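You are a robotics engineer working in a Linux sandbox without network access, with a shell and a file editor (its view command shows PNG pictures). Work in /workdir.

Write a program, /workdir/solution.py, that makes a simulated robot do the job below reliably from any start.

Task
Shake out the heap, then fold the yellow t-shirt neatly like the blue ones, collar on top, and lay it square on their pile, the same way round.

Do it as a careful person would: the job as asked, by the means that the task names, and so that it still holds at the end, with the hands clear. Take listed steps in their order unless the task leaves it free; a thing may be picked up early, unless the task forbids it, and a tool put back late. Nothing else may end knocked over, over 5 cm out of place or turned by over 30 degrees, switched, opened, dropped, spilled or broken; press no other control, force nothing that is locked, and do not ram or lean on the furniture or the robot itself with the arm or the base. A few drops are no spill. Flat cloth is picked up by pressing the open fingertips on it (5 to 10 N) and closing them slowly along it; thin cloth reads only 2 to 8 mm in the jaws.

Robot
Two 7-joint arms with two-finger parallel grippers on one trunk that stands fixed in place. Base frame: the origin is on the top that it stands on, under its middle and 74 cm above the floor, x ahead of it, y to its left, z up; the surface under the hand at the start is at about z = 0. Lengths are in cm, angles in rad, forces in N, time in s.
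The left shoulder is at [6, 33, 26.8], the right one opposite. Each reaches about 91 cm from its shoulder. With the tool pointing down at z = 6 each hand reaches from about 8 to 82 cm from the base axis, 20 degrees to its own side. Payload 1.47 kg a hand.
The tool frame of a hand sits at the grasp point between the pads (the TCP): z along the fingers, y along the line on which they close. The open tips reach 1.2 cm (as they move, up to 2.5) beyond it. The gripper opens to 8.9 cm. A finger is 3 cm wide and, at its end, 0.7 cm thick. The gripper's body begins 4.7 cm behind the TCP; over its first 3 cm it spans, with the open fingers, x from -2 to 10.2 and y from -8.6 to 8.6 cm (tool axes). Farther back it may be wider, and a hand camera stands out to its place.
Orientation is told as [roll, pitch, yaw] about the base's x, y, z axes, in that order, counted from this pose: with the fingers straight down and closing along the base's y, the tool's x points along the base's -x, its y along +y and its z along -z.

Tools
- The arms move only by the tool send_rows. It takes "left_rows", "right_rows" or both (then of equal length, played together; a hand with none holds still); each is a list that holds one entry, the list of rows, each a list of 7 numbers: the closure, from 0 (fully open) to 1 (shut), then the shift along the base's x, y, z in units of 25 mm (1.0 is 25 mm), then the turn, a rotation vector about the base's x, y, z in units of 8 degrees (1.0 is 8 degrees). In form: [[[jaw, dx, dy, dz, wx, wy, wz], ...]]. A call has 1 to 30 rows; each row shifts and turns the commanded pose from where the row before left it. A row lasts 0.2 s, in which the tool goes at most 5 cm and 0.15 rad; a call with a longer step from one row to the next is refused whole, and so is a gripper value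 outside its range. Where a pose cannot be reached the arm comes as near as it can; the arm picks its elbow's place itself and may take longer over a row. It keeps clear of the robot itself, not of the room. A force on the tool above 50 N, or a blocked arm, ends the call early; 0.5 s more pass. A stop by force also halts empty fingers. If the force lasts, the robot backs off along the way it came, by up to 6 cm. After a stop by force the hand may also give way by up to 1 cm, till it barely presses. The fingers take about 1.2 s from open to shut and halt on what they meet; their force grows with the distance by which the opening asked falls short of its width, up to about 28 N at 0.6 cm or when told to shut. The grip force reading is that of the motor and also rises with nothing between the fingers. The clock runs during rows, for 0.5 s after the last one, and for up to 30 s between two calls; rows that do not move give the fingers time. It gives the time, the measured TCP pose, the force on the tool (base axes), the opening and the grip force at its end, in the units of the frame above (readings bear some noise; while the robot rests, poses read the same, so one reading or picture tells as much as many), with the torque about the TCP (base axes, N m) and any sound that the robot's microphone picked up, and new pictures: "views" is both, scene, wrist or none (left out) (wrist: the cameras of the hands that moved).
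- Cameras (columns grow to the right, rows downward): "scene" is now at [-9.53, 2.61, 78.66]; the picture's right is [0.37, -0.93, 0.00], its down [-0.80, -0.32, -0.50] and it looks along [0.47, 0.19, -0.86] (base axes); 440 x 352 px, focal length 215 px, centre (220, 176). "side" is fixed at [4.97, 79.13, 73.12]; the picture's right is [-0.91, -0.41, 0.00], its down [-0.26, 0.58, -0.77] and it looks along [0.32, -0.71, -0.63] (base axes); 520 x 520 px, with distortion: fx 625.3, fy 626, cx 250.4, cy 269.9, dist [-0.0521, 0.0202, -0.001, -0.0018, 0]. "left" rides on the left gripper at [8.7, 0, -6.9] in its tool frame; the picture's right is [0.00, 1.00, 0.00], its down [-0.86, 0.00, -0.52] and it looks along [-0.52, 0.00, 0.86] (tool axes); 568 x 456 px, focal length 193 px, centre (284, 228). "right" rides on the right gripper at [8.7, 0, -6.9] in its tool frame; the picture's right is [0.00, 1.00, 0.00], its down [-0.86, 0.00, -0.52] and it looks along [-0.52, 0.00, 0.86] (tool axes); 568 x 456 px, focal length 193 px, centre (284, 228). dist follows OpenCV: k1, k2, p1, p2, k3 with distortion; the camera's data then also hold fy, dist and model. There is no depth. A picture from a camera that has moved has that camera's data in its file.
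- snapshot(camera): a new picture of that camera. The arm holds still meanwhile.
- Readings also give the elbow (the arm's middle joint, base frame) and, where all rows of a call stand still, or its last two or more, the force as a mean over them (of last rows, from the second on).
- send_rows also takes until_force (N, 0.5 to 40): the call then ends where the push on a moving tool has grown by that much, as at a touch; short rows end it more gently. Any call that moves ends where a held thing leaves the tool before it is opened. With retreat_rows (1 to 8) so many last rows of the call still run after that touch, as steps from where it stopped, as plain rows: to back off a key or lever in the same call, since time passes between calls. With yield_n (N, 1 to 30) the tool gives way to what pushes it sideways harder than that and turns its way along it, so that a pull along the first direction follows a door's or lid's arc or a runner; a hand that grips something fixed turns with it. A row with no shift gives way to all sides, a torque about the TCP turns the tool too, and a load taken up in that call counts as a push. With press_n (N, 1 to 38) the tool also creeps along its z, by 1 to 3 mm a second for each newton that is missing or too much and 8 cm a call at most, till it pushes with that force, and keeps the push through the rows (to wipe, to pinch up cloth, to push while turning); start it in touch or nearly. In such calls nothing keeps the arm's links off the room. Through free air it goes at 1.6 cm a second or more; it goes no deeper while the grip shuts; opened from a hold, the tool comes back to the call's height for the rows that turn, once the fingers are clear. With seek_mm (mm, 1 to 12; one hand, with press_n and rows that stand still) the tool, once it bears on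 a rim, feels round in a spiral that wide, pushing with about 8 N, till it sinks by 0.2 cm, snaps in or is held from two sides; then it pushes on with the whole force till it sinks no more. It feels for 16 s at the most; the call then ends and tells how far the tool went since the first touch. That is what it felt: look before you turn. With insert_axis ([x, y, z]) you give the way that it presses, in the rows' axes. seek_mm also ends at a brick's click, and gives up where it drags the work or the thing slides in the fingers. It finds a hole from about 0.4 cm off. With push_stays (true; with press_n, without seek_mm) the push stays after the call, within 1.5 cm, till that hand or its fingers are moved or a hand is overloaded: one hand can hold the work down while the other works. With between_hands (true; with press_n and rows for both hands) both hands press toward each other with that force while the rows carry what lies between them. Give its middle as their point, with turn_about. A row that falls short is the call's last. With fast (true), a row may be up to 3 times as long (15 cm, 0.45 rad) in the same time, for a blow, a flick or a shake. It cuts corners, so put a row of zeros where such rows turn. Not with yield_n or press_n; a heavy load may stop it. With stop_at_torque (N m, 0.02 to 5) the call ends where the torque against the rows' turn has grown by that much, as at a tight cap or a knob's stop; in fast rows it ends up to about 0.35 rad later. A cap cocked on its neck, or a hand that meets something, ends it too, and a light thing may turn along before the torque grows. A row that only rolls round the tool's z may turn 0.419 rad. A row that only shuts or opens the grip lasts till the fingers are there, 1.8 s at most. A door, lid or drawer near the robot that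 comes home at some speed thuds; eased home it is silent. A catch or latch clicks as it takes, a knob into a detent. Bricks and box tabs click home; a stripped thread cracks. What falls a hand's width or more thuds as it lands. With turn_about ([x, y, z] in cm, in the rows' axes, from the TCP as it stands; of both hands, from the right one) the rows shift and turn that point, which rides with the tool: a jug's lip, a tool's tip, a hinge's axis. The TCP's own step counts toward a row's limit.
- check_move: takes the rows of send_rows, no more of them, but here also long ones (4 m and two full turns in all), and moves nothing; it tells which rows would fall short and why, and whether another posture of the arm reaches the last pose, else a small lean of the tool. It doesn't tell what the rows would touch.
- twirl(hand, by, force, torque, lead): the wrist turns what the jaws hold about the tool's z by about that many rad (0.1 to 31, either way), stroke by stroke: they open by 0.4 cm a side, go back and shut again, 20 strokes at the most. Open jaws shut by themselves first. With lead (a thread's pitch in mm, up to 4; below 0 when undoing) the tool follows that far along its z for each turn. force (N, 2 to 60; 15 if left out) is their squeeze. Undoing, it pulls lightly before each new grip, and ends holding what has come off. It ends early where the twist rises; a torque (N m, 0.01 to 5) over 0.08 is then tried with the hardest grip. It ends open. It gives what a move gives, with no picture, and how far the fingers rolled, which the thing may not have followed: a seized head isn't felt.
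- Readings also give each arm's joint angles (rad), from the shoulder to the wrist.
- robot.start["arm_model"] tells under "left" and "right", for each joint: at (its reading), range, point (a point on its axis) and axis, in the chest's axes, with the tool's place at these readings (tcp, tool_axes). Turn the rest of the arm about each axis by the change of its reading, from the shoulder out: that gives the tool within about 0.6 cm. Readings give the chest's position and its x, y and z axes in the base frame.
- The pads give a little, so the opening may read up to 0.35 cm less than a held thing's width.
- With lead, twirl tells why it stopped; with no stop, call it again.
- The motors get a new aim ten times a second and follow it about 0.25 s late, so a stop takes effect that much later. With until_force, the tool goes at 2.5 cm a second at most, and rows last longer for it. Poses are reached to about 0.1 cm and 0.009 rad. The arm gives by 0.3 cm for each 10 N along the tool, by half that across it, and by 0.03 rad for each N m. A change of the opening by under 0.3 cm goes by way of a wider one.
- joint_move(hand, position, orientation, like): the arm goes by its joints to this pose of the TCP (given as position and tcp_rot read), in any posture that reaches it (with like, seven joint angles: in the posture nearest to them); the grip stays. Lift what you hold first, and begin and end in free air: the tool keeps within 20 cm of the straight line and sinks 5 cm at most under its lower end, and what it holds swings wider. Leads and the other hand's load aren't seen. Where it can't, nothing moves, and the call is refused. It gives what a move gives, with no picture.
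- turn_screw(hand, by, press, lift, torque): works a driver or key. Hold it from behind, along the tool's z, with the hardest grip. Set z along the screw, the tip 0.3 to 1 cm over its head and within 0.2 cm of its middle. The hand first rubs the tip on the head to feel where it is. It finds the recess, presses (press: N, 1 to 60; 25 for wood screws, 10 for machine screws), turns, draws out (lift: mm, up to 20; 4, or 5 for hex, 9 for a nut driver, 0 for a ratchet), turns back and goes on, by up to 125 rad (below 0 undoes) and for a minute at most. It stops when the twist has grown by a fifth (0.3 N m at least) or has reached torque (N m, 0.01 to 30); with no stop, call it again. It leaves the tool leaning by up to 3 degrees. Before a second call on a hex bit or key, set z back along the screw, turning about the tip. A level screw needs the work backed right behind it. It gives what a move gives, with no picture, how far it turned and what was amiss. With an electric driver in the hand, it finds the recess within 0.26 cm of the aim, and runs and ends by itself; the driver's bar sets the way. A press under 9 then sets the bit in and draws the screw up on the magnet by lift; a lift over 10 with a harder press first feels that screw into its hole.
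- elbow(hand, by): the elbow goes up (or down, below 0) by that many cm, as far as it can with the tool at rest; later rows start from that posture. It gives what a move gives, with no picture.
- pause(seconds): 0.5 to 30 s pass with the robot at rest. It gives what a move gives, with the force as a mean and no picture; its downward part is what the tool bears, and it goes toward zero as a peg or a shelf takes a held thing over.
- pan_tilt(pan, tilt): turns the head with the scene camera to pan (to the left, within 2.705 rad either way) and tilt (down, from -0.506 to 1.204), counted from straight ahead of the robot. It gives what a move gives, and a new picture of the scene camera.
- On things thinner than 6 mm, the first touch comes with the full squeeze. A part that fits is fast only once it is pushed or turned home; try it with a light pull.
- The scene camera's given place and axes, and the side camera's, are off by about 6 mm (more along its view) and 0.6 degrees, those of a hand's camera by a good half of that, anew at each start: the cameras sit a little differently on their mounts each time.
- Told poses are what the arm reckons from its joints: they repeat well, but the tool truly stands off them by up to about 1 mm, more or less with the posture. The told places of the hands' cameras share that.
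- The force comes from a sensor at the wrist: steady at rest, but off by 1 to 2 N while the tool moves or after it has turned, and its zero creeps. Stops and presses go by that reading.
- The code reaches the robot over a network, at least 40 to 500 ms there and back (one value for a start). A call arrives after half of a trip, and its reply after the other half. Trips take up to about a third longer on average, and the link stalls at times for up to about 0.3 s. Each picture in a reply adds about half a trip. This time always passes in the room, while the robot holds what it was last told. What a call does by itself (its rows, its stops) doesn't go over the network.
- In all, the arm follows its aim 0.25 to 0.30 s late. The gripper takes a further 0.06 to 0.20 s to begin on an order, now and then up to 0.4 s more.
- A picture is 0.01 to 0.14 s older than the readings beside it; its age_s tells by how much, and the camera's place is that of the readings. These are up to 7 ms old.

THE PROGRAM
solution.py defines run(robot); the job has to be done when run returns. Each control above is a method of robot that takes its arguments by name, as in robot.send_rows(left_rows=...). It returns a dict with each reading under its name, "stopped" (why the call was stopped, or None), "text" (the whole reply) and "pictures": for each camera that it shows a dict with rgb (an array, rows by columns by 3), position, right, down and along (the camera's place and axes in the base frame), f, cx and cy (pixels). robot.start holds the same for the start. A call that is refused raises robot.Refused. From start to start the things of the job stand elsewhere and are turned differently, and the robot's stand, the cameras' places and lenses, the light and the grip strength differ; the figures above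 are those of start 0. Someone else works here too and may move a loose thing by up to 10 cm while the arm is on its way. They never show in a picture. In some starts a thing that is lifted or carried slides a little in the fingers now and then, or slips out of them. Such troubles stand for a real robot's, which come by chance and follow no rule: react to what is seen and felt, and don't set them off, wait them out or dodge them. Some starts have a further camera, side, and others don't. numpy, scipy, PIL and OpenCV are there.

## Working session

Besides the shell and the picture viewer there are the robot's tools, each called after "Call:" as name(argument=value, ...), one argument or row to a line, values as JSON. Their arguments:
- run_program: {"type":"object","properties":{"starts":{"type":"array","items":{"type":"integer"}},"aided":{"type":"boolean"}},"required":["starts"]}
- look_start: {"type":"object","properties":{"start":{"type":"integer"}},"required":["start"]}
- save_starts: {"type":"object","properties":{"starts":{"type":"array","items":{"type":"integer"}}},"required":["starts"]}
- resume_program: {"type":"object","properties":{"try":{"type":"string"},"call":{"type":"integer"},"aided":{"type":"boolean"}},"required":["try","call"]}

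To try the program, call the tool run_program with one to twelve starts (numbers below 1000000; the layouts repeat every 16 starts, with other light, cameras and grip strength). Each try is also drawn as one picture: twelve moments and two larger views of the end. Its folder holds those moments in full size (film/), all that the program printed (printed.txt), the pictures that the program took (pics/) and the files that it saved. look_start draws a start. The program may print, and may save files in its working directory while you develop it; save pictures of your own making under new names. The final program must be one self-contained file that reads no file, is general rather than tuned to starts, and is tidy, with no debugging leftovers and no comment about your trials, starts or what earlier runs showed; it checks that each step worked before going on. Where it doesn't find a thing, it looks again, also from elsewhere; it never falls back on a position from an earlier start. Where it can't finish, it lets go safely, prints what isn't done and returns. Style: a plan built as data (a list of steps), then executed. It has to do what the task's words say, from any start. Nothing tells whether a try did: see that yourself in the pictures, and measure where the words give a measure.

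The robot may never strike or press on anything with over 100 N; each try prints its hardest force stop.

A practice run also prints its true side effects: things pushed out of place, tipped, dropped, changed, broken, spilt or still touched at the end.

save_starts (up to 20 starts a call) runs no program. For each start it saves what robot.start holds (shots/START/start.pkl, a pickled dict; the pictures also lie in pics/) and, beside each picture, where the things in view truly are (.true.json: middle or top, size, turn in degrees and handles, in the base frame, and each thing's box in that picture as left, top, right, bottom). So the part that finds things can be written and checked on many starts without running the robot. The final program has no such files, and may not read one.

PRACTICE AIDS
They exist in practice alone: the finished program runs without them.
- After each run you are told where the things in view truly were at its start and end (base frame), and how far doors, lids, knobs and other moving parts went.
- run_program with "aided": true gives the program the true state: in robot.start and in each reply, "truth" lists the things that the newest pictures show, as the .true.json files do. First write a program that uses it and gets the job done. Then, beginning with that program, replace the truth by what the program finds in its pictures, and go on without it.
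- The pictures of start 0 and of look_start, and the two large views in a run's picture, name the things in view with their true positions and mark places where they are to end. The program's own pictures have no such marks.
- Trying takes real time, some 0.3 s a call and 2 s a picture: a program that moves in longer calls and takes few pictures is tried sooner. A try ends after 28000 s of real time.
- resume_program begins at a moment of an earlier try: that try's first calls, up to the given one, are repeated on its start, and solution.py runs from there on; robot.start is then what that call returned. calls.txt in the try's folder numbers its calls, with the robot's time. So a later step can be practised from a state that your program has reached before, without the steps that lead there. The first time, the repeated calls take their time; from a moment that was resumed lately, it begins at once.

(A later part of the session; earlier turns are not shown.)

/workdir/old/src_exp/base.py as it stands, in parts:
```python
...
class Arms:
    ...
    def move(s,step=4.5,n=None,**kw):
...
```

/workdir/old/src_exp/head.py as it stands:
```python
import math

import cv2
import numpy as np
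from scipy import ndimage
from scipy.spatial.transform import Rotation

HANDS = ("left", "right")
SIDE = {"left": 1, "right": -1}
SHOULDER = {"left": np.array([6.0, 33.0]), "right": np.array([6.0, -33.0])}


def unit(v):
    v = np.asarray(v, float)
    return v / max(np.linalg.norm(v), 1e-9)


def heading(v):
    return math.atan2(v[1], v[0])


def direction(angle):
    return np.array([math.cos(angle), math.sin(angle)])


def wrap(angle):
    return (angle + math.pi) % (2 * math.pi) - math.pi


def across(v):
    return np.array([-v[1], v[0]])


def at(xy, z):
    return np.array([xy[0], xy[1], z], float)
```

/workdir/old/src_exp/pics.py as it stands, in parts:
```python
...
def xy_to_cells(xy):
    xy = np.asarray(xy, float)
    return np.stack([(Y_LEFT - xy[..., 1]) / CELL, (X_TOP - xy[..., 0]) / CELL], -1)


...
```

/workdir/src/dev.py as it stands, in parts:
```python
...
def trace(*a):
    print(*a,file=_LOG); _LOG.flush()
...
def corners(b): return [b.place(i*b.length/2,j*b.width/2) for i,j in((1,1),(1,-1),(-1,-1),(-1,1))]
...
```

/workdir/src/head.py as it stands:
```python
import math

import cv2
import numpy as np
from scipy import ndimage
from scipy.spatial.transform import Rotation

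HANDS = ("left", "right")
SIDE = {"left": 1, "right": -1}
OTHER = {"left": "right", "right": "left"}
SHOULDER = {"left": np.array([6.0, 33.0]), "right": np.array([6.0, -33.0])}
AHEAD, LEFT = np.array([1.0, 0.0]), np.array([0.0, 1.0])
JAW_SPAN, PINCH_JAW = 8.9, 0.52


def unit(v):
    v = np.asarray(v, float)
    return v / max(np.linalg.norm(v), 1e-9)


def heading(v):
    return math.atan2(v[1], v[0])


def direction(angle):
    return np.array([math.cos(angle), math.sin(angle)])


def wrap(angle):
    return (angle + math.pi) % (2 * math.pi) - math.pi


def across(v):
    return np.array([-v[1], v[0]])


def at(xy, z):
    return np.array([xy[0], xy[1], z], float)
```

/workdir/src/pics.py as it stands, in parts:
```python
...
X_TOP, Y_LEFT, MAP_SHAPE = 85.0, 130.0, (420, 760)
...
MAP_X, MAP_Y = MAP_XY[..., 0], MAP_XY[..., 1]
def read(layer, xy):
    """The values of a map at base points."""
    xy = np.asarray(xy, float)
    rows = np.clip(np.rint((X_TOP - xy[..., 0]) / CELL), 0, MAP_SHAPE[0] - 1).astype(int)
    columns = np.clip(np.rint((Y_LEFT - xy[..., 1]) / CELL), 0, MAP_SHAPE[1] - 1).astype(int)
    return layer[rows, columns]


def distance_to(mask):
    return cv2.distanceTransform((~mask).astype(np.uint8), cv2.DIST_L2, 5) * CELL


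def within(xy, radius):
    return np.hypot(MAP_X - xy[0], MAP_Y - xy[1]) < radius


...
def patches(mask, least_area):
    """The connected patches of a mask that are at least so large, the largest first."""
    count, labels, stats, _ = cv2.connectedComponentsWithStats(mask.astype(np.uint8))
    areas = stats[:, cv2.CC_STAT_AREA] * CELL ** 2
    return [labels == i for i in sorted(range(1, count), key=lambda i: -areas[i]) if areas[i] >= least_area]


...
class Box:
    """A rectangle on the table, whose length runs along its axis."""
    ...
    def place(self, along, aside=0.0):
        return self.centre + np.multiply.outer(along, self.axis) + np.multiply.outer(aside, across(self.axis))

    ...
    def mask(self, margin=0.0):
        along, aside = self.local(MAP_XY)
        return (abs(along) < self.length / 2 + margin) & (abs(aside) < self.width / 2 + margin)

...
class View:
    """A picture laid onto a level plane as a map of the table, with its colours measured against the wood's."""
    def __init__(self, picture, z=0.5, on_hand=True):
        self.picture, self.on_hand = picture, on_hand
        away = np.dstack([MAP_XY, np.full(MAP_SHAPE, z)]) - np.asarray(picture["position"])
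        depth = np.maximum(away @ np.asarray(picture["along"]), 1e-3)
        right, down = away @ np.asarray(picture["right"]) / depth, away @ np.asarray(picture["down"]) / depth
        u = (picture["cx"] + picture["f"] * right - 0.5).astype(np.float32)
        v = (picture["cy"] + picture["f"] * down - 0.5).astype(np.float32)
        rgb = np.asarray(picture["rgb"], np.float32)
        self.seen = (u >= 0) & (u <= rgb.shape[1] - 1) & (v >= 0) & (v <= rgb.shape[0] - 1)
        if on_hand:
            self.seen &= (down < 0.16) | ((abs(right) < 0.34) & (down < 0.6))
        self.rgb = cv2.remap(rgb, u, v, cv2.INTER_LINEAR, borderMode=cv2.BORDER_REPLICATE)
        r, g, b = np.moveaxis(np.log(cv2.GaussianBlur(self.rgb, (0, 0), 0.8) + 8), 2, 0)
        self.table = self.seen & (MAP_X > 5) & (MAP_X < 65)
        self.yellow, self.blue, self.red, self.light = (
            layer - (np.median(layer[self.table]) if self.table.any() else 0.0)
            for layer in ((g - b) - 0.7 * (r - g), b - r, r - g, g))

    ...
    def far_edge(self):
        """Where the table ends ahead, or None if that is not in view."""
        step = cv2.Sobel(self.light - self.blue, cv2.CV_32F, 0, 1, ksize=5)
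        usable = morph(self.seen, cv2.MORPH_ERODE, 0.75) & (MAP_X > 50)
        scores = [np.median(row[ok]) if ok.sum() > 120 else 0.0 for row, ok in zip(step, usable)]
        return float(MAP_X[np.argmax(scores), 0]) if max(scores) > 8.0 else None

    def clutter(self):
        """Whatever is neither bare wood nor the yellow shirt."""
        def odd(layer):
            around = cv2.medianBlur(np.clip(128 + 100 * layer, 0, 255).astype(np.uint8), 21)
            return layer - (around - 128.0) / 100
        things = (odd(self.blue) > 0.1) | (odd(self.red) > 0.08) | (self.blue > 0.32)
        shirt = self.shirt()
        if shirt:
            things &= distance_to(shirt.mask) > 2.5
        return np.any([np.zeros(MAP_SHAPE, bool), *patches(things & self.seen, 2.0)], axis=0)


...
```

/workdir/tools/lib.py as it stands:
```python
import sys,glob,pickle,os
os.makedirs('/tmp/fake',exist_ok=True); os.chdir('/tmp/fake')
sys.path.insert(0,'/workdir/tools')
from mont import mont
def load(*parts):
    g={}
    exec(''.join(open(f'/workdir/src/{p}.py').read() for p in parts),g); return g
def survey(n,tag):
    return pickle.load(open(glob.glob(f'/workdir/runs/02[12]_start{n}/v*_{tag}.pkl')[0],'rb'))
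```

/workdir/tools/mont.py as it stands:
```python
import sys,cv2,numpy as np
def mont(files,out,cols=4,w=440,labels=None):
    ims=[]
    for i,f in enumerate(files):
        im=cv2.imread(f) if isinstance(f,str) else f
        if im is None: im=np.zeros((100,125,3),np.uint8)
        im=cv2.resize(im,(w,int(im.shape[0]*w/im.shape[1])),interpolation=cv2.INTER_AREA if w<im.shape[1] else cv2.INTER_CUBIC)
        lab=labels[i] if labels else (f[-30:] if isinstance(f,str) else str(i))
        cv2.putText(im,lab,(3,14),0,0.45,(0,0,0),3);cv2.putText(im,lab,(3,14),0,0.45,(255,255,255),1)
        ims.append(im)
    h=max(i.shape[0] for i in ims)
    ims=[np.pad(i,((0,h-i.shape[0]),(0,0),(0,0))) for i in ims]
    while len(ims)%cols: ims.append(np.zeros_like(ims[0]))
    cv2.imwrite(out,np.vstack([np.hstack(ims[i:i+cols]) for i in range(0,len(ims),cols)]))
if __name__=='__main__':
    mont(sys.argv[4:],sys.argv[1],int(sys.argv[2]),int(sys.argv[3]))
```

View /workdir/view/a.png

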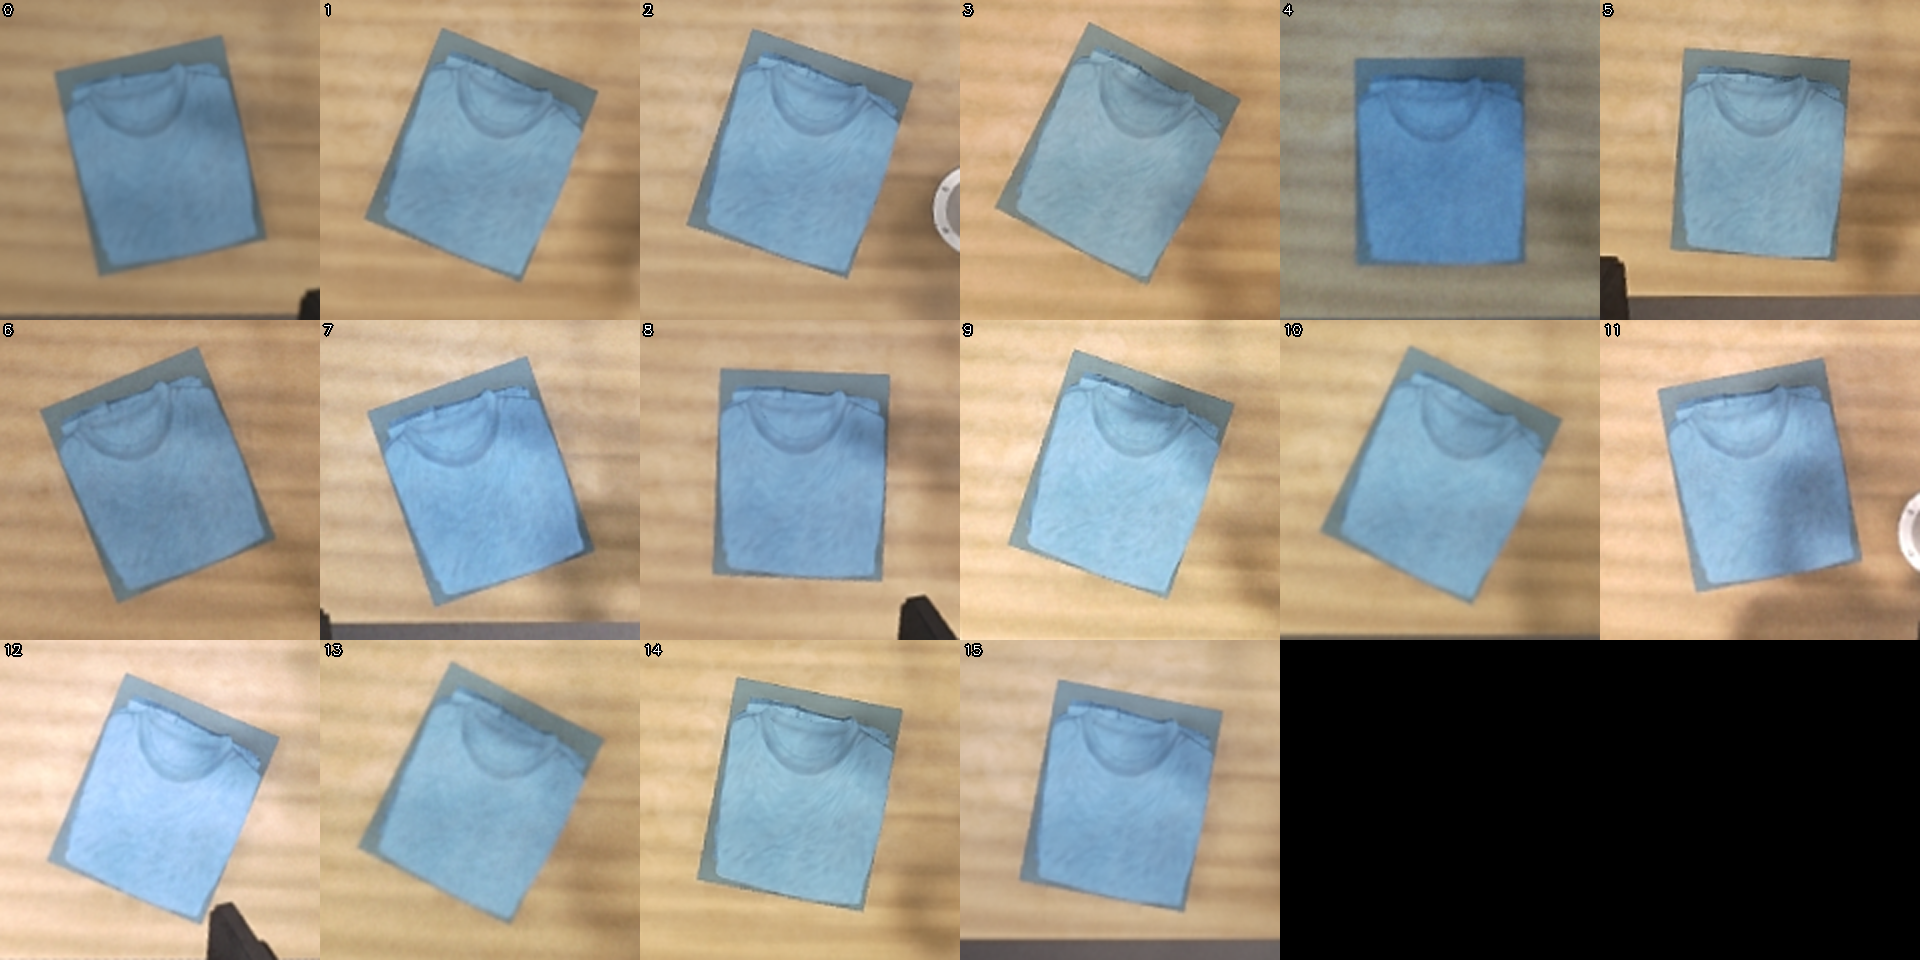

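```bash
cd /workdir && cat > /tmp/t.py <<'EOF'
import sys; sys.path.insert(0,'/workdir/tools')
from lib import *
globals().update(load('head','arms','pics','dev'))
fs=['runs/017_start7/v03_pile.pkl','runs/008_start7/v04_flat.pkl','runs/021_start1/v01_heap.pkl','runs/021_start4/v01_heap.pkl']
ims=[]
for f in fs:
    p,T=pickle.load(open('/workdir/'+f,'rb')); v=View(p,0.0); print(f,np.round(p['position'],1),v.far_edge())
    j=np.argmin(abs(MAP_Y[0]-p['position'][1]-28))
    print(' '.join(f'{MAP_X[i,0]:.1f}:{v.rgb[i,j-20:j+20,1].mean():.0f}{"" if v.seen[i,j] else "*"}' for i in range(24,76,2)))
ims=[]
for n in range(16):
    p,T=survey(n,'heap'); v=View(p,0.2); c=v.clutter()
    im=v.rgb[...,::-1].astype(np.uint8); im[~v.seen]//=2; im[c]=(255,0,255); ims.append(im[20:340,60:])
mont(ims,'/workdir/view/a.png',3,600)
EOF
python3 /tmp/t.py; grep -h "R wall" runs/020*/log.txt | cut -c1-120
```

```text
runs/017_start7/v03_pile.pkl [58.8  1.6 51.9] 74.75
79.0:97 78.5:97 78.0:98 77.5:98 77.0:98 76.5:98 76.0:98 75.5:95 75.0:86 74.5:105 74.0:103 73.5:107 73.0:110 72.5:115 72.0:122 71.5:133 71.0:137 70.5:141 70.0:138 69.5:133 69.0:130 68.5:128 68.0:127 67.5:130 67.0:134 66.5:138
runs/008_start7/v04_flat.pkl [40.7 -0.  53.1] None
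79.0:115* 78.5:115* 78.0:115* 77.5:115* 77.0:115* 76.5:114* 76.0:115* 75.5:114* 75.0:115* 74.5:114* 74.0:114* 73.5:114* 73.0:114* 72.5:114* 72.0:114* 71.5:123 71.0:127 70.5:131 70.0:129 69.5:125 69.0:122 68.5:119 68.0:117 67.5:120 67.0:123 66.5:128
runs/021_start1/v01_heap.pkl [42.6  3.1 55. ] 69.5
79.0:84* 78.5:84* 78.0:84* 77.5:84* 77.0:84* 76.5:84* 76.0:84* 75.5:84* 75.0:84* 74.5:84* 74.0:84 73.5:84 73.0:84 72.5:85 72.0:85 71.5:85 71.0:85 70.5:82 70.0:78 69.5:87 69.0:91 68.5:93 68.0:95 67.5:97 67.0:102 66.5:113
runs/021_start4/v01_heap.pkl [42.6  3.9 55. ] 69.5
79.0:76* 78.5:76* 78.0:76* 77.5:76* 77.0:76* 76.5:76* 76.0:76* 75.5:76* 75.0:76* 74.5:76 74.0:77 73.5:77 73.0:77 72.5:77 72.0:78 71.5:78 71.0:77 70.5:75 70.0:71 69.5:81 69.0:86 68.5:86 68.0:88 67.5:90 67.0:95 66.5:104
R wall 0 1.6 0.75 {'left': ([68.8, 33.1, 4.0], [0.01, 0.04, -1.58], [29.0, 36.0, 46.0], [-0.161, 0.719, 0.22, 1.513, -0.
R wall 0 1.6 0.55 {'left': ([68.0, 33.0, 4.0], [0.0, 0.0, -1.57], [29.0, 36.0, 46.0], [-0.18, 0.7, 0.23, 1.546, -0.187, 
R wall 0.2 1.6 0.75 {'left': ([70.2, 33.0, 4.0], [0.2, 0.0, -1.57], [27.0, 36.0, 47.0], [-0.182, 0.639, 0.208, 1.71, -0.
R wall 0.4 1.6 0.75 {'left': ([71.9, 32.9, 4.1], [0.4, 0.0, -1.57], [27.0, 36.0, 48.0], [-0.161, 0.607, 0.159, 1.864, -0
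R wall 0.8 1.6 1.0 {'left': ([74.0, 33.0, 4.0], [0.79, 0.0, -1.57], [29.0, 31.0, 46.0], [0.108, 0.7, -0.176, 2.039, -0.2
R wall 0 1.6 0.0 {'left': ([66.4, 33.0, 4.0], [0.01, 0.0, -1.57], [28.0, 37.0, 47.0], [-0.271, 0.658, 0.33, 1.639, -0.26
R wall 0 0.0 0.55 {'left': ([64.2, 33.1, 4.0], [-0.01, 0.0, -3.14], [26.0, 40.0, 48.0], [-0.461, 0.642, 0.546, 1.737, -0
R wall 0 2.9 0.55 {'left': ([69.3, 32.9, 4.1], [0.0, -0.01, -0.29], [29.0, 35.0, 45.0], [-0.119, 0.731, 0.159, 1.48, -0.
R wall 0.3 2.9 0.55 {'left': ([72.7, 33.1, 4.0], [0.09, -0.29, -0.3], [28.0, 33.0, 47.0], [0.028, 0.653, -0.031, 1.721, 
```

View /workdir/view/a.png

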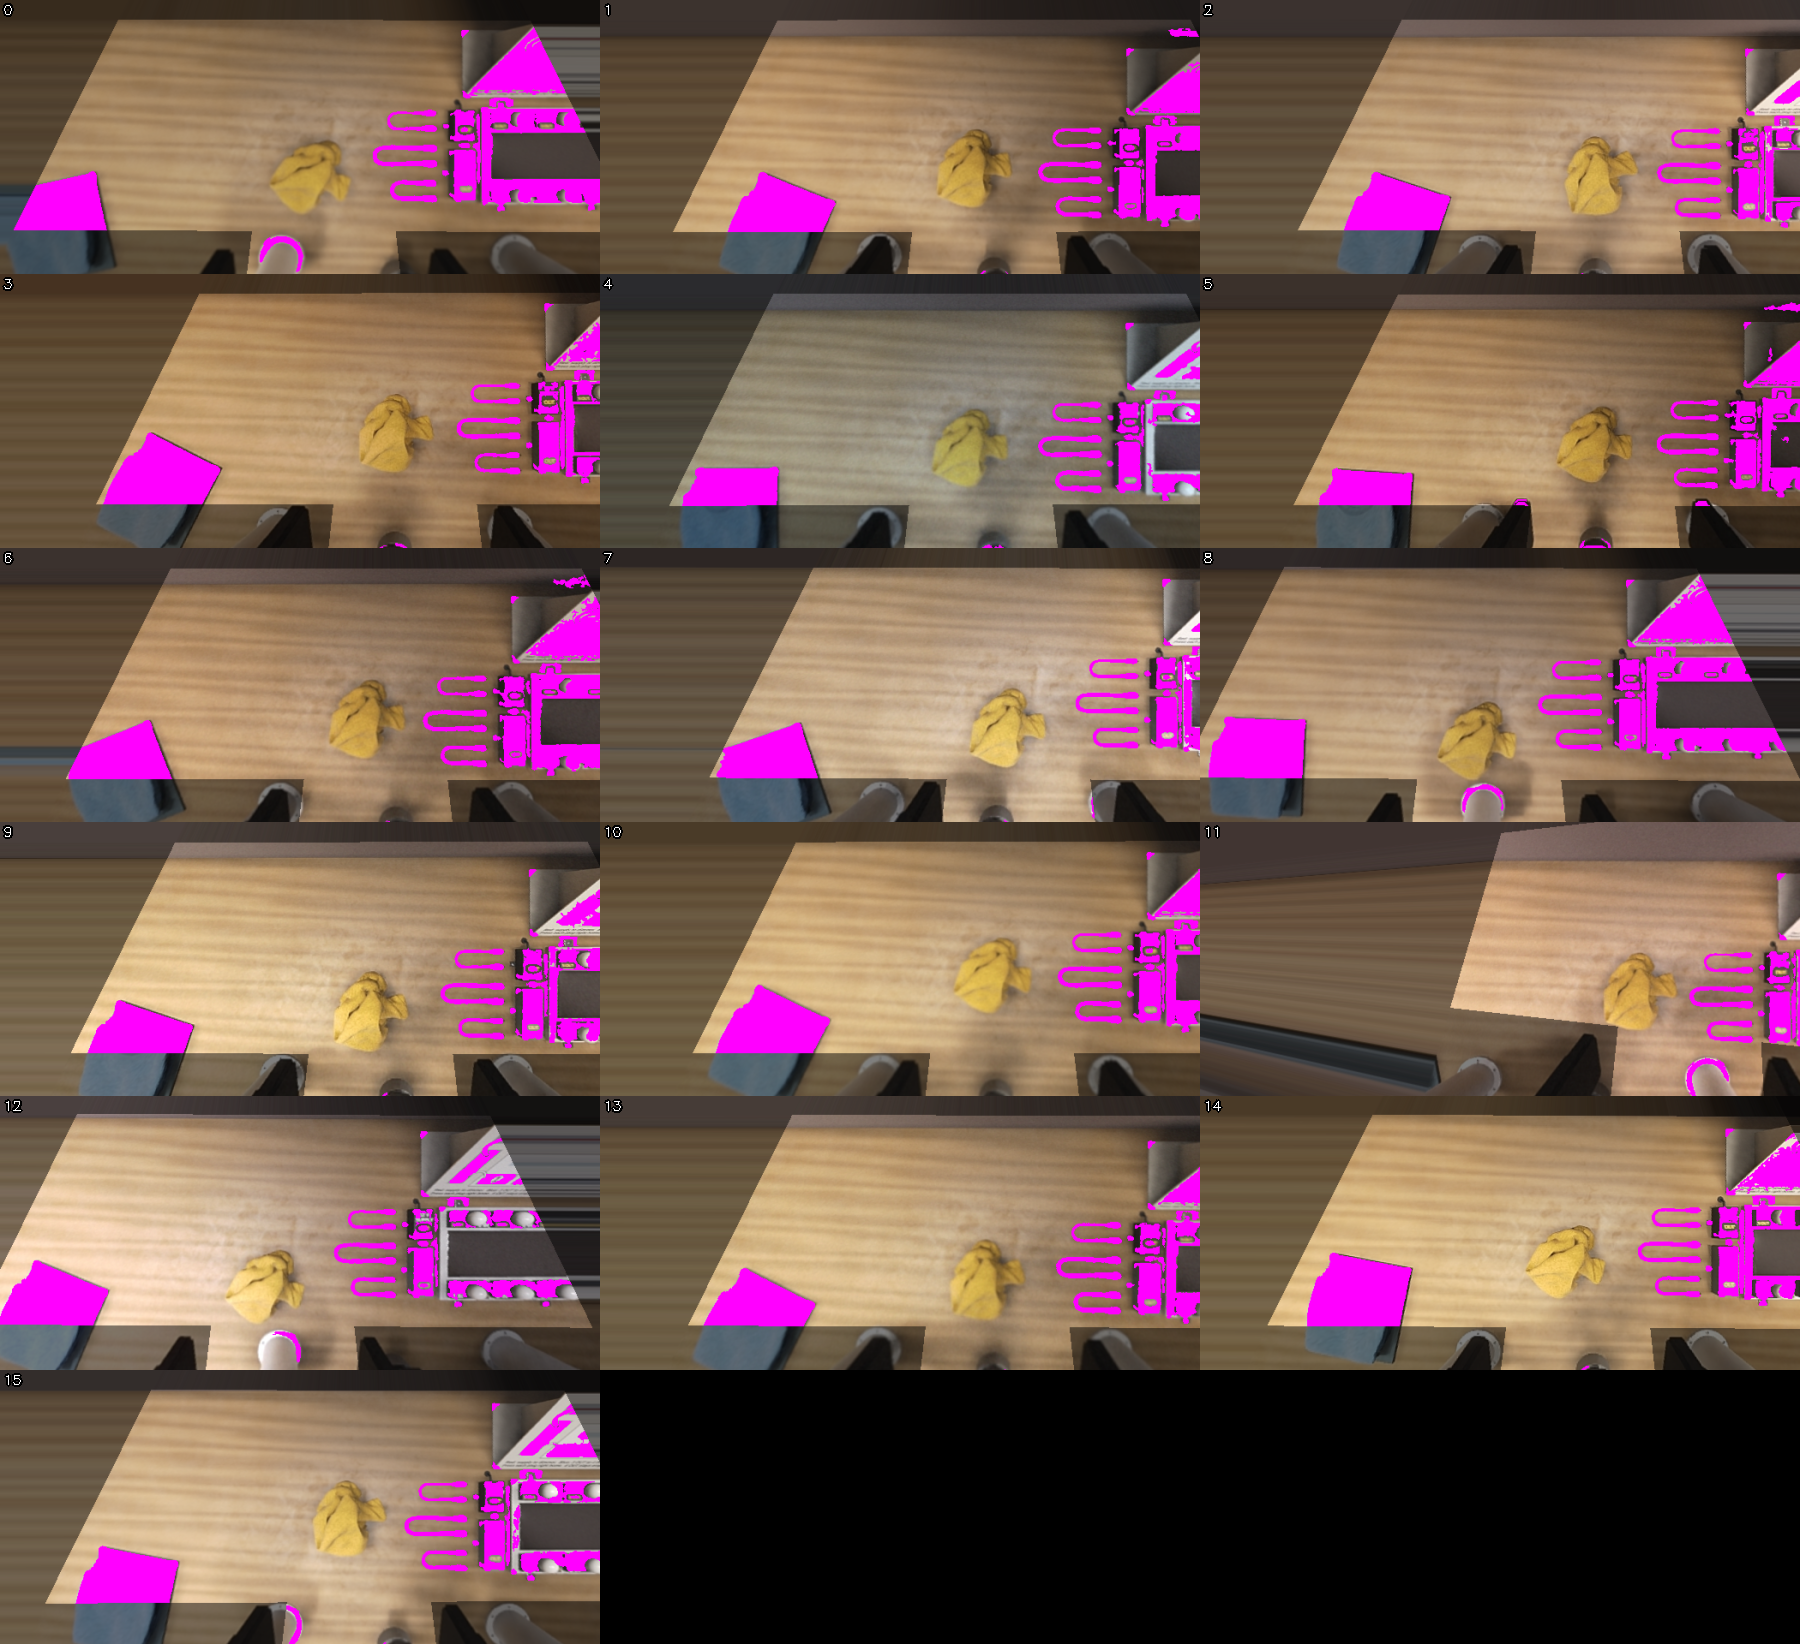

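```bash
cd /workdir && python3 - <<'EOF'
s=open('/workdir/src/pics.py').read()
s=s.replace("(down < 0.16) |","(down < 0.14) |")
s=s.replace("patches(things & self.seen, 2.0)","patches(things & self.seen & (MAP_X > 17), 2.0)")
open('/workdir/src/pics.py','w').write(s)
EOF
cat > src/table.py <<'EOF'
# ---------------------------------------------------------------- room on the table

FOOT_RADIUS, MAST_RADIUS, EASY_REACH = 6.5, 5.5, 81.0
GRIP_SPREAD, END_BITE = 8.0, 3.0
FINGER_HALF, GYRATION = 1.5, 9.7


def places(centres, angles, offsets):
    """For each frame (centre, angle), where some (along, aside) offsets lie: frames x offsets x 2."""
    turned = np.exp(1j * np.asarray(angles))[..., None] * (np.asarray(offsets, float) @ [1, 1j])
    return np.asarray(centres)[..., None, :] + np.stack([turned.real, turned.imag], -1)


def rim(length, width, count=5):
    """Points all round a rectangle, in its own coordinates."""
    run = np.linspace(-0.5, 0.5, count)
    return [(length * a, width * b) for edge in (-0.5, 0.5) for s in run for a, b in ((edge, s), (s, edge))]


def grid(*ranges):
    return [values.ravel() for values in np.meshgrid(*ranges)]


def from_shoulder(hand, xy):
    return np.linalg.norm(xy - SHOULDER[hand], axis=-1)


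def crowding(margins):
    """A cost that grows steeply as any margin, in cm, nears zero."""
    return np.exp(-np.clip(margins, -20.0, None) / 1.2).sum(0)


def grip_margins(grips):
    """How much room the left and the right hand have for a pair of grips near the arms' columns."""
    left, right = grips[..., 0, :], grips[..., 1, :]
    return [from_shoulder("left", left) - 16.5, from_shoulder("right", right) - 16.5,
            from_shoulder("left", right) - 13.5, from_shoulder("right", left) - 13.5]


class Table:
    """The free room on the table, and where the work fits into it."""

    def __init__(self, wall, clutter, board, folded):
        self.wall, self.clutter, self.home, self.folded = wall, clutter, board, folded
        self.fixed = clutter | within((0, 0), MAST_RADIUS)
        for hand in HANDS:
            self.fixed |= within(SHOULDER[hand], FOOT_RADIUS)
        self.room = distance_to(self.fixed)
        self.length, self.body, self.span = 2.0 * folded.length, 1.65 * folded.width, 1.9 * folded.width
        beside = clutter & (MAP_X < wall - 3) & (MAP_Y < board.centre[1] - self.span)
        self.right_rim = float(MAP_Y[beside].max(initial=-24.0))
        self.site = self.choose_site()

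    def choose_site(self):
        """Where the shirt is spread, as a Box from collar to hem: in reach, and so that the pile can come up to it."""
        x, y, angles = grid(self.wall - np.arange(3, 14, 0.5), np.arange(-15, 45, 1.0), np.radians(np.arange(-24, 7, 2)))
        hems, length = np.stack([x, y], -1), self.length

        def at_(*offsets):
            return places(hems, angles, offsets)

        sleeves = [(along - length, side * self.span / 2) for along in (7, 12, 17, 22) for side in (1, -1)]
        sides = [(-along, side * self.body / 2) for along in np.arange(0, length - 20, 4) for side in (1, -1)]
        top = [(0.3 * abs(aside) - length - 1.5, aside) for aside in np.linspace(-15, 15, 7)]
        room = distance_to(self.fixed | self.home.mask())
        fold = at_((-length / 2, 0))[:, 0]
        lane = np.sum((fold - SHOULDER["left"]) * direction(angles).T, -1) - FOOT_RADIUS - self.home.length
        margins = [read(room, at_(*sleeves, *sides, *top)).min(1) - 2.5, lane - 2.0,
                   self.wall - 2.5 - at_((0, self.body / 2), (0, -self.body / 2))[..., 0].max(1),
                   EASY_REACH - from_shoulder("right", at_((-END_BITE, -GRIP_SPREAD))[:, 0]),
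                   *grip_margins(at_((END_BITE - length, GRIP_SPREAD), (END_BITE - length, -GRIP_SPREAD))),
                   *self.station_margins(at_((-length / 2 - self.home.length / 2 - 1.5, 0))[:, 0], angles)]
        best = np.argmin(crowding(margins) + 0.3 * angles ** 2 + 0.001 * abs(y - 5))
        return Box(hems[best] - length / 2 * direction(angles[best]), angles[best], length, self.body)

    def station_margins(self, centres, angles):
        """The margins of the board at a station: its own, the pushing fingers' and those of the hands that load it."""
        board, near = self.home, END_BITE - self.folded.length / 2
        fingers = [(along, -board.width / 2 - 2 * FINGER_HALF - 1.0) for along in (-5, 0, 5)]
        return [read(self.room, places(centres, angles, rim(board.length, board.width))).min(-1) - 1.0,
                read(self.room, places(centres, angles, fingers)).min(-1),
                *grip_margins(places(centres, angles, [(near, GRIP_SPREAD), (near, -GRIP_SPREAD)]))]

    def choose_station(self, packet):
        """Where the board waits for the folded shirt: at its folded edge, on the robot's side."""
        gaps, asides, turns = grid(np.arange(1.0, 5, 0.5), np.arange(-7, 7.1, 0.5), np.arange(-0.2, 0.21, 0.04))
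        gaps = gaps + abs(turns) * self.home.width / 2
        centres, angles = packet.place(-(packet.length + self.home.length) / 2 - gaps, asides), packet.angle + turns
        costs = crowding(self.station_margins(centres, angles)) + 0.02 * (gaps - 2) ** 2 + 0.02 * asides ** 2 + 20 * turns ** 2
        best = np.argmin(costs)
        return Box(centres[best], angles[best], self.home.length, self.home.width)


class Pushes:
    """Plans how two fingertips push the board. A push is a steady glide (ahead + i * leftward, in the board's axes)
    with a steady turn; places are complex numbers here."""

    def __init__(self, table, in_the_way):
        self.board = table.home
        x, y = table.home.centre
        beyond = (MAP_X > table.wall) | (MAP_X < min(x - self.board.length, -3.0)) | (MAP_Y > y + self.board.length + 4)
        self.room = distance_to(table.fixed | in_the_way | beyond)

    @staticmethod
    def bend(turn):
        return np.exp(0.5j * turn) * np.sinc(turn / (2 * math.pi))

    def moved(self, place, angle, glide, turn, share=1.0):
        return place + np.exp(1j * angle) * glide * share * self.bend(turn * share), angle + turn * share

    def contact(self, glide, turn):
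        """For pushes: the way pushed, in the board's axes; where the fingers' middle must be; whether it will hold."""
        way = np.exp(0.5j * math.pi * np.rint(np.angle(glide) / (math.pi / 2)))
        half = np.where(abs(way.real) > 0.5, self.board.length, self.board.width) / 2
        ahead, aside = np.maximum((glide / way).real, 1e-6), (glide / way).imag
        offset = -(half * aside + GYRATION ** 2 * turn) / ahead
        return way, way * (1j * offset - half - FINGER_HALF), (abs(offset) < 5.0) & (abs(aside) < 0.3 * ahead)

    def costs(self, place, angle, glide, turn):
        """The cost of each push; nothing for a push that does not move."""
        way, hand, holds = self.contact(glide, turn)
        centres, angles = self.moved(*(v[:, None] for v in (place, angle, glide, turn)), np.linspace(0, 1, 17))

        def points(offsets):
            spots = centres[..., None] + np.exp(1j * angles)[..., None] * offsets[:, None, :]
            return np.stack([spots.real, spots.imag], -1)

        edge = np.array(rim(self.board.length, self.board.width, 7)) @ [1, 1j]
        fingers = hand[:, None] + way[:, None] * (np.array([-1j, 1j]) * JAW_SPAN / 2 - FINGER_HALF - 1.0)
        reach = from_shoulder("left", points(hand[:, None])[:, :, 0])
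        margins = [read(self.room, points(edge[None]))[:, 1:].min((1, 2)), read(self.room, points(fingers)).min((1, 2)),
                   reach.min(1) - 17.5, EASY_REACH - 6 - reach.max(1)]
        costs = 1.0 + 0.01 * abs(glide) + 0.03 * abs((hand / way).imag) + 5 * crowding(1.5 * np.array(margins))
        return np.where(abs(glide) < 1e-6, 0.0, np.where(holds, costs, np.inf))

    def first(self, board, goal):
        """The first (glide, turn) of the best way to a goal in three pushes at most, or None."""
        quarters, lengths, bends = grid(np.arange(4), [3, 6, 10, 14, 19, 25, 33], [-0.04, -0.02, -0.01, 0, 0.01, 0.02, 0.04])
        glides, turns = np.append(1j ** quarters * lengths, 0), np.append(lengths * bends, 0)
        start, end = ((np.full(len(turns), box.centre @ [1, 1j]), np.full(len(turns), box.angle)) for box in (board, goal))
        after, before = self.moved(*start, glides, turns), self.moved(*end, glides, turns, -1.0)
        opening, closing = self.costs(*start, glides, turns), self.costs(*before, glides, turns)
        i, j = grid(np.flatnonzero(opening < 30), np.flatnonzero(closing < 30))
        turn = wrap(before[1][j] - after[1][i])
        glide = (before[0][j] - after[0][i]) * np.exp(-1j * after[1][i]) / self.bend(turn)
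        keep_ = np.flatnonzero(self.contact(glide, turn)[2] & (abs(glide) > 1.0))
        i, j, glide, turn = i[keep_], j[keep_], glide[keep_], turn[keep_]
        totals = opening[i] + self.costs(after[0][i], after[1][i], glide, turn) + closing[j]
        if totals.min(initial=np.inf) > 30:
            return None
        best = np.argmin(totals)
        trace("push plan", totals[best].round(2), np.round([glides[i[best]], glide[best], glides[j[best]]], 1), np.round([turns[i[best]], turn[best], turns[j[best]]], 2))
        return (glides[i[best]], turns[i[best]]) if opening[i[best]] else (glide[best], turn[best])


EOF
cat > /tmp/t.py <<'EOF'
import sys; sys.path.insert(0,'/workdir/tools')
from lib import *
G=load('head','arms','pics','table','dev'); G['trace']=lambda *a:print('    ',*a); globals().update(G)
import time
ims=[]
rng=np.random.default_rng(0)
for n in range(16):
    p,T=survey(n,'pile'); b=[t for t in T if t['name']=='pile board'][0]
    board=Box(b['centre'][:2],math.radians(b['yaw']+90),28,23)
    p,T=survey(n,'heap'); v=View(p,0.2); c=v.clutter()&~board.mask(10)
    t0=time.time(); t=Table(v.far_edge() or 74.6,c,board,Box((0,0),0,24.3,21.3)); s=t.site
    packet=Box(s.place(12)+rng.normal(0,0.7,2),s.angle+rng.normal(0,0.03),24.5,21.5); st=t.choose_station(packet)
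    print(n,'rim',t.right_rim,'hem',s.place(24.3).round(1),'collar',s.place(-24.3).round(1),round(math.degrees(s.angle)),'station',st.centre.round(1),round(math.degrees(st.angle)),np.round(t.station_margins(st.centre,st.angle),1),round(time.time()-t0,2))
    im=v.rgb[...,::-1].astype(np.uint8).copy(); im[t.fixed]=(255,0,255)
    def draw(b,col): cv2.polylines(im,[np.rint(xy_to_cells(np.array(corners(b)))).astype(np.int32)],True,col,1)
    draw(s,(0,0,0)); draw(packet,(0,0,255))
    for start,goal,way,col in((board,st,packet.mask(),(255,255,0)),(st,board,np.zeros(MAP_SHAPE,bool),(0,255,0))):
        P=Pushes(t,way); cur=start; out=[]
        G['trace']=lambda *a:out.append(f'{a[1]}')
        for k in range(7):
            if np.linalg.norm(cur.centre-goal.centre)<2 and abs(cur.angle-goal.angle)<0.1: break
            t0=time.time(); r=P.first(cur,goal)
            if r is None: out.append('NONE'); break
            out.append(f'({r[0].real:.0f},{r[0].imag:.0f},{r[1]:.2f}) {time.time()-t0:.1f}s;')
            z,a=P.moved(cur.centre@[1,1j],cur.angle,*r); cur=Box(np.array([z.real,z.imag])+rng.normal(0,0.5,2),a+rng.normal(0,0.02),28,23); draw(cur,col)
        print('     ',*out)
    ims.append(im[20:380,40:680])
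mont(ims,'/workdir/view/a.png',4,480)
EOF
python3 /tmp/t.py
```

```text
Traceback (most recent call last):
  File "/tmp/t.py", line 11, in <module>
    t0=time.time(); t=Table(v.far_edge() or 74.6,c,board,Box((0,0),0,24.3,21.3)); s=t.site
                      ~~~~~^^^^^^^^^^^^^^^^^^^^^^^^^^^^^^^^^^^^^^^^^^^^^^^^^^^^^
  File "<string>", line 483, in __init__
  File "<string>", line 498, in choose_site
  File "<string>", line 26, in direction
TypeError: only length-1 arrays can be converted to Python scalars
```

View /workdir/view/a.png

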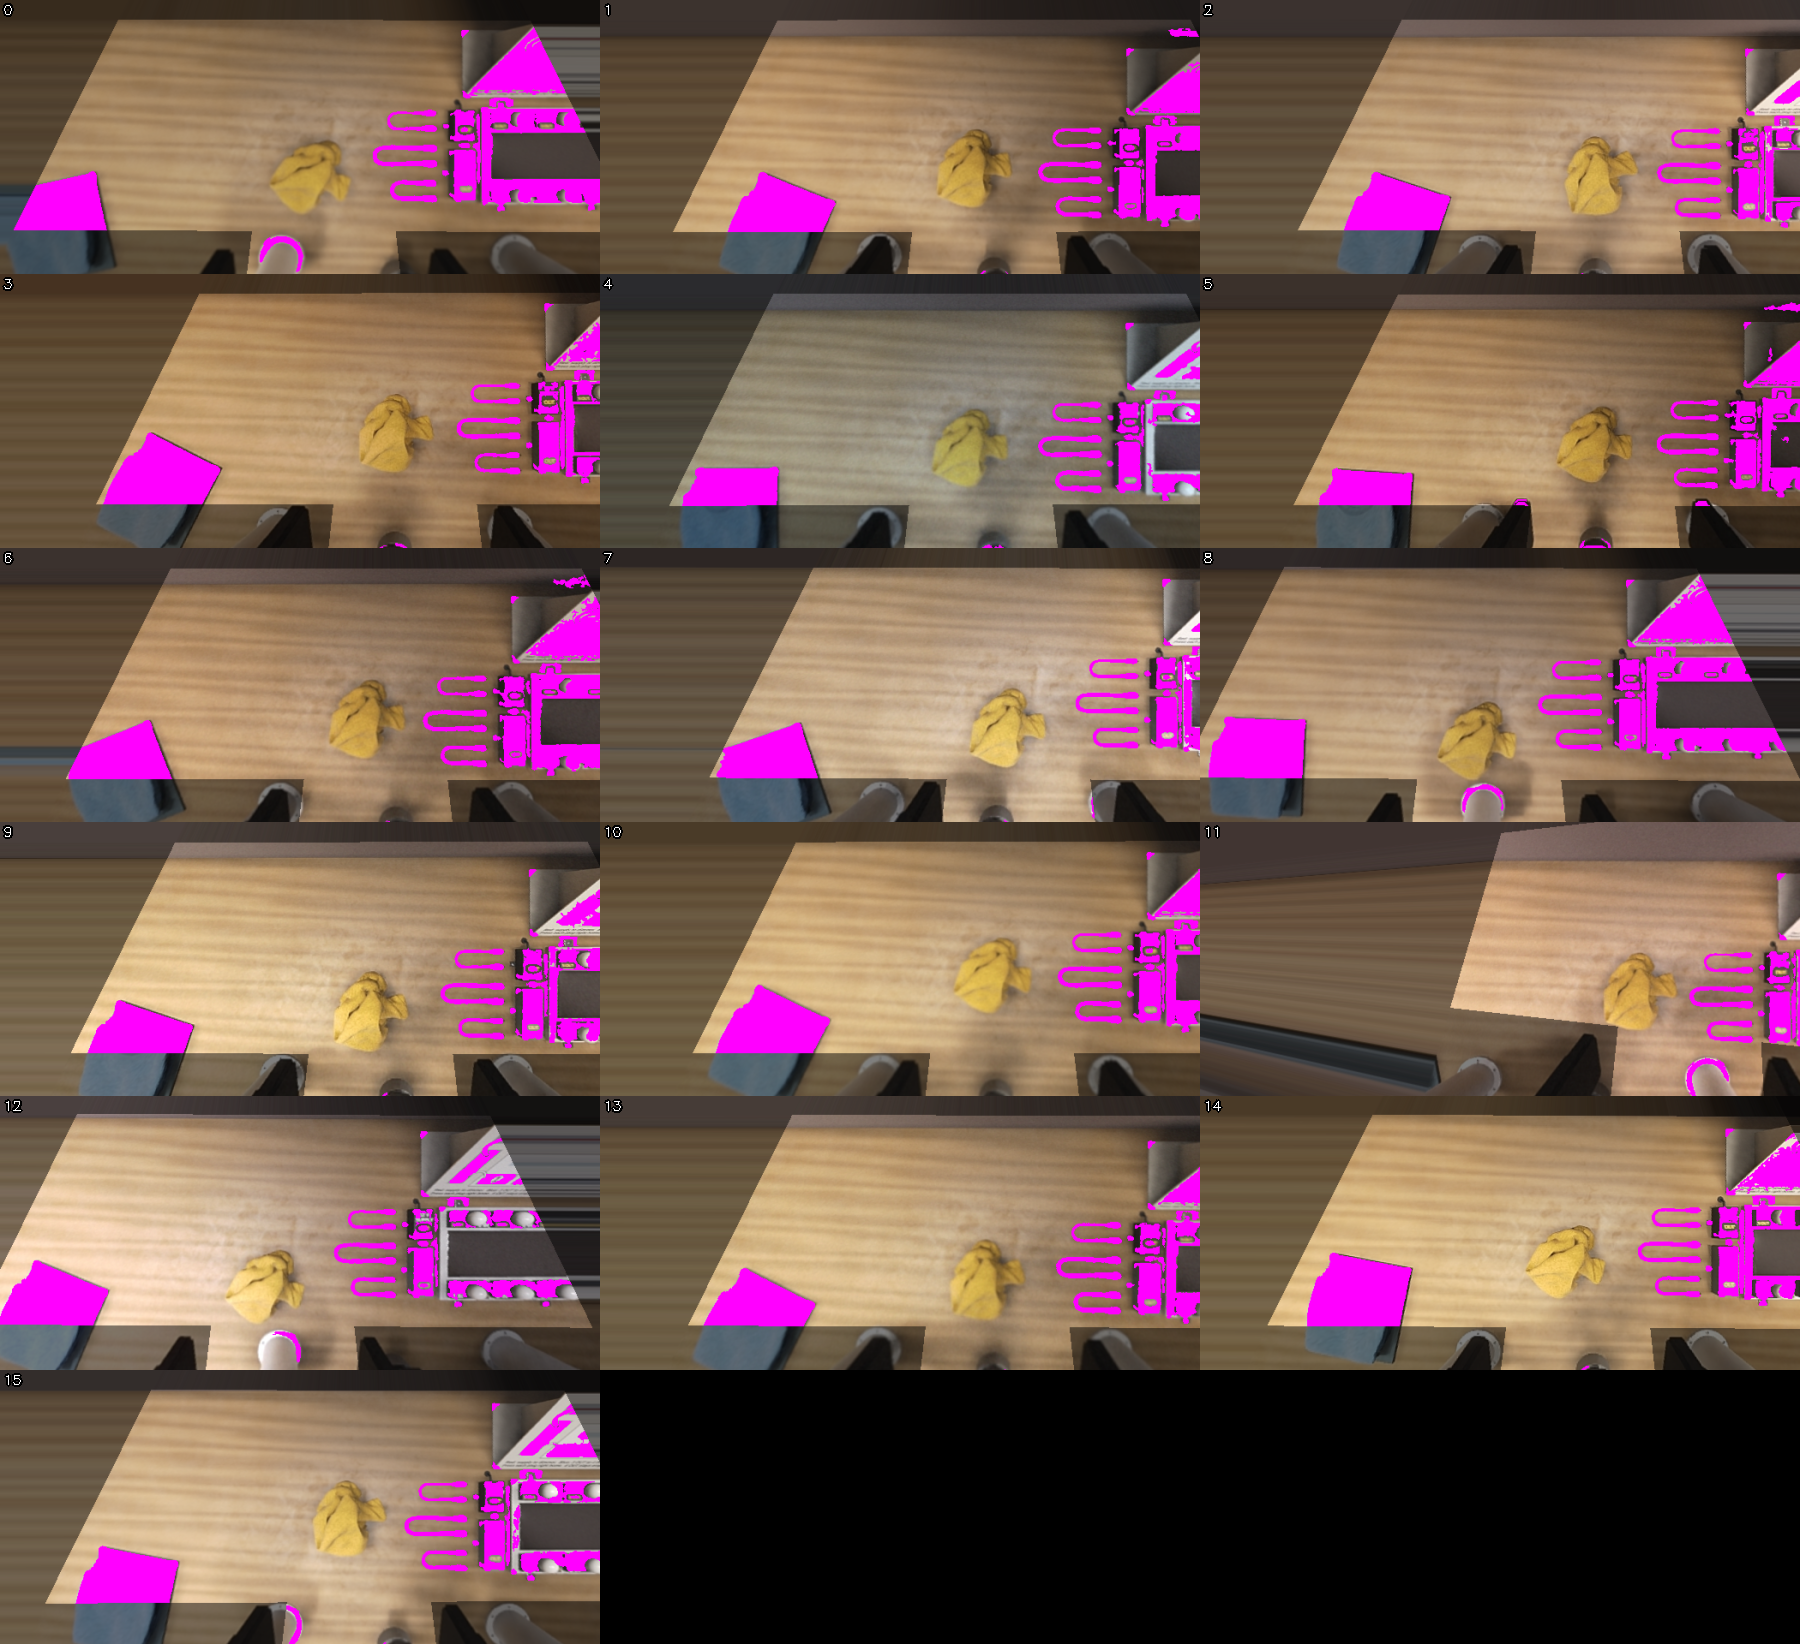

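```bash
cd /workdir && sed -i 's/np.array(\[math.cos(angle), math.sin(angle)\])/np.array([np.cos(angle), np.sin(angle)])/' src/head.py && python3 /tmp/t.py
```

```text
0 rim 6.25 hem [69.1 27. ] collar [21.  33.8] -8 station [30.1 32.9] -7 [ 3.  10.8  1.8 44.2  2.2 63.1] 0.06
      4.35 (-6,0,0.12) 0.3s; 3.19 (15,-62,-0.46) 0.1s;
      2.29 (-13,63,0.33) 0.1s;
1 rim -12.75 hem [66.5 10. ] collar [17.9 11.7] -2 station [25.2  9.3] -4 [ 4.2  6.4  2.  19.7 19.  38.5] 0.05
      4.74 (19,0,0.19) 0.1s; 4.26 (0,14,0.00) 0.3s; 3.12 (0,-62,0.13) 0.3s;
      2.96 (9,43,-0.31) 0.1s; 1.34 (-33,-0,0.01) 0.2s;
2 rim -18.25 hem [63.2  1. ] collar [15.4  9.4] -10 station [23.3  5.9] -10 [ 1.6  8.8  3.6 16.8 20.6 35.8] 0.05
      4.79 (25,0,-0.25) 0.1s; 2.97 (3,-43,0.40) 0.2s;
      2.9 (3,45,-0.15) 0.1s; 1.28 (-26,1,-0.03) 0.2s;
3 rim -18.25 hem [68.1  6. ] collar [19.6  9.4] -4 station [27.9  7.7] -1 [ 7.6 10.7  4.9 18.6 22.  36.9] 0.05
      3.55 (19,0,0.19) 0.1s; 2.6 (1,-53,0.26) 0.3s;
      2.88 (6,51,-0.21) 0.1s; 1.28 (-24,0,-0.26) 0.1s;
4 rim -12.75 hem [66.5 10. ] collar [17.9 11.7] -2 station [26.2  8.1] 1 [ 6.1  5.7  3.7 18.3 21.4 36.7] 0.05
      5.7 (25,0,-0.25) 0.2s; 4.45 (-0,-64,0.27) 0.3s;
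      3.26 (17,66,-0.02) 0.2s; 1.32 (-32,0,-0.01) 0.2s;
5 rim -18.25 hem [64.2  2. ] collar [16.1  8.8] -8 station [24.   5.3] -6 [ 3.2  7.9  4.6 15.9 22.  34.8] 0.05
      6.59 (33,0,-0.33) 0.2s; 4.2 (-6,0,0.12) 0.3s; 4.12 (0,-3,0.06) 0.2s; 3.58 (1,-54,0.11) 0.3s;
      3.14 (11,60,0.04) 0.1s; 1.34 (-33,-1,0.01) 0.2s;
6 rim -8.25 hem [64.  4.] collar [15.9 10.8] -8 station [25.   9.7] -10 [ 3.   2.3  1.4 21.  17.3 39.9] 0.05
      4.35 (14,0,-0.28) 0.2s; 3.15 (1,-71,-0.30) 0.2s;
      3.1 (14,0,0.14) 0.2s; 1.92 (-13,72,0.41) 0.3s;
7 rim -23.75 hem [66.6  0. ] collar [18.5  6.8] -8 station [27.   5.4] -8 [ 5.8 13.7  6.1 17.  22.5 35.7] 0.05
      3.63 (19,0,-0.38) 0.2s; 2.38 (0,-60,-0.11) 0.3s;
      2.86 (5,63,0.47) 0.2s; 1.15 (-15,-0,-0.00) 0.2s;
8 rim 16.5 hem [68.6 29. ] collar [20.5 35.8] -8 station [28.2 33.2] -9 [ 0.8  2.1  0.8 44.4 -0.  63.4] 0.05
      7.06 (33,0,-1.32) 0.1s; 5.92 (19,0,0.76) 0.1s; 4.13 (-19,0,0.38) 0.1s; 2.81 (1,-37,0.03) 0.1s;
      3.16 (8,47,0.88) 0.1s; 1.3 (-0,19,-0.77) 0.1s;
9 rim -13.5 hem [65.8  8. ] collar [17.3 11.4] -4 station [26.1  8.3] -2 [ 5.7  6.2  3.4 18.8 20.6 37.4] 0.05
      4.9 (25,0,0.00) 0.1s; 4.12 (0,-14,0.14) 0.3s; 4.02 (0,-3,0.06) 0.2s; 3.47 (1,-42,0.16) 0.2s;
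      3.12 (6,57,-0.29) 0.1s; 1.34 (-33,1,-0.04) 0.2s;
10 rim -18.5 hem [67.6  5. ] collar [19.3 10.1] -6 station [28.8  8.4] -4 [ 7.8 11.3  4.9 20.1 21.  38.6] 0.05
      3.53 (19,0,0.38) 0.1s; 2.29 (-1,-52,-0.01) 0.2s;
      2.79 (0,51,-0.00) 0.1s; 1.27 (-20,1,-0.38) 0.1s;
11 rim -24.0 hem [62.2 -8. ] collar [14.4  0.4] -10 station [23.1 -1.9] -9 [ 3.  10.3 10.7  9.1 28.4 28. ] 0.05
      4.32 (19,0,-0.38) 0.2s; 3.07 (1,-61,0.02) 0.3s;
      2.99 (10,64,0.35) 0.2s; 1.2 (-20,0,0.01) 0.1s;
12 rim 17.75 hem [68.5 29. ] collar [20.4 35.8] -8 station [29.4 37.4] -9 [ 1.5  4.   4.3 48.8 -0.2 67.8] 0.05
      6.82 (33,0,-0.33) 0.0s; 3.65 (6,-45,0.56) 0.1s;
      2.93 (6,34,1.08) 0.0s; 1.46 (1,33,-1.35) 0.1s;
13 rim -18.0 hem [65.2  4. ] collar [16.9  9.1] -6 station [25.7  7.1] -5 [ 4.8  9.3  4.  17.9 21.  36.6] 0.05
      4.09 (25,0,0.25) 0.1s; 2.59 (-1,-53,0.15) 0.2s;
      2.92 (0,33,-0.66) 0.1s; 1.49 (-40,10,0.29) 0.1s;
14 rim -12.75 hem [70.1 13. ] collar [21.5 13. ] 0 station [30.2 11.9] -1 [ 6.5  9.   3.5 23.4 19.  41.7] 0.05
      4.13 (14,0,0.00) 0.2s; 2.99 (3,-52,0.14) 0.2s;
      2.72 (0,53,-0.03) 0.1s; 1.21 (-14,1,-0.12) 0.1s;
15 rim -3.0 hem [69.1 26. ] collar [21.  32.8] -8 station [29.6 33.1] -8 [ 2.3 15.4  1.7 44.4  1.5 63.3] 0.05
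      4.07 (19,0,0.00) 0.1s; 2.9 (5,-41,0.06) 0.1s;
      2.76 (1,40,-0.06) 0.1s; 1.27 (-26,1,-0.02) 0.2s;
```

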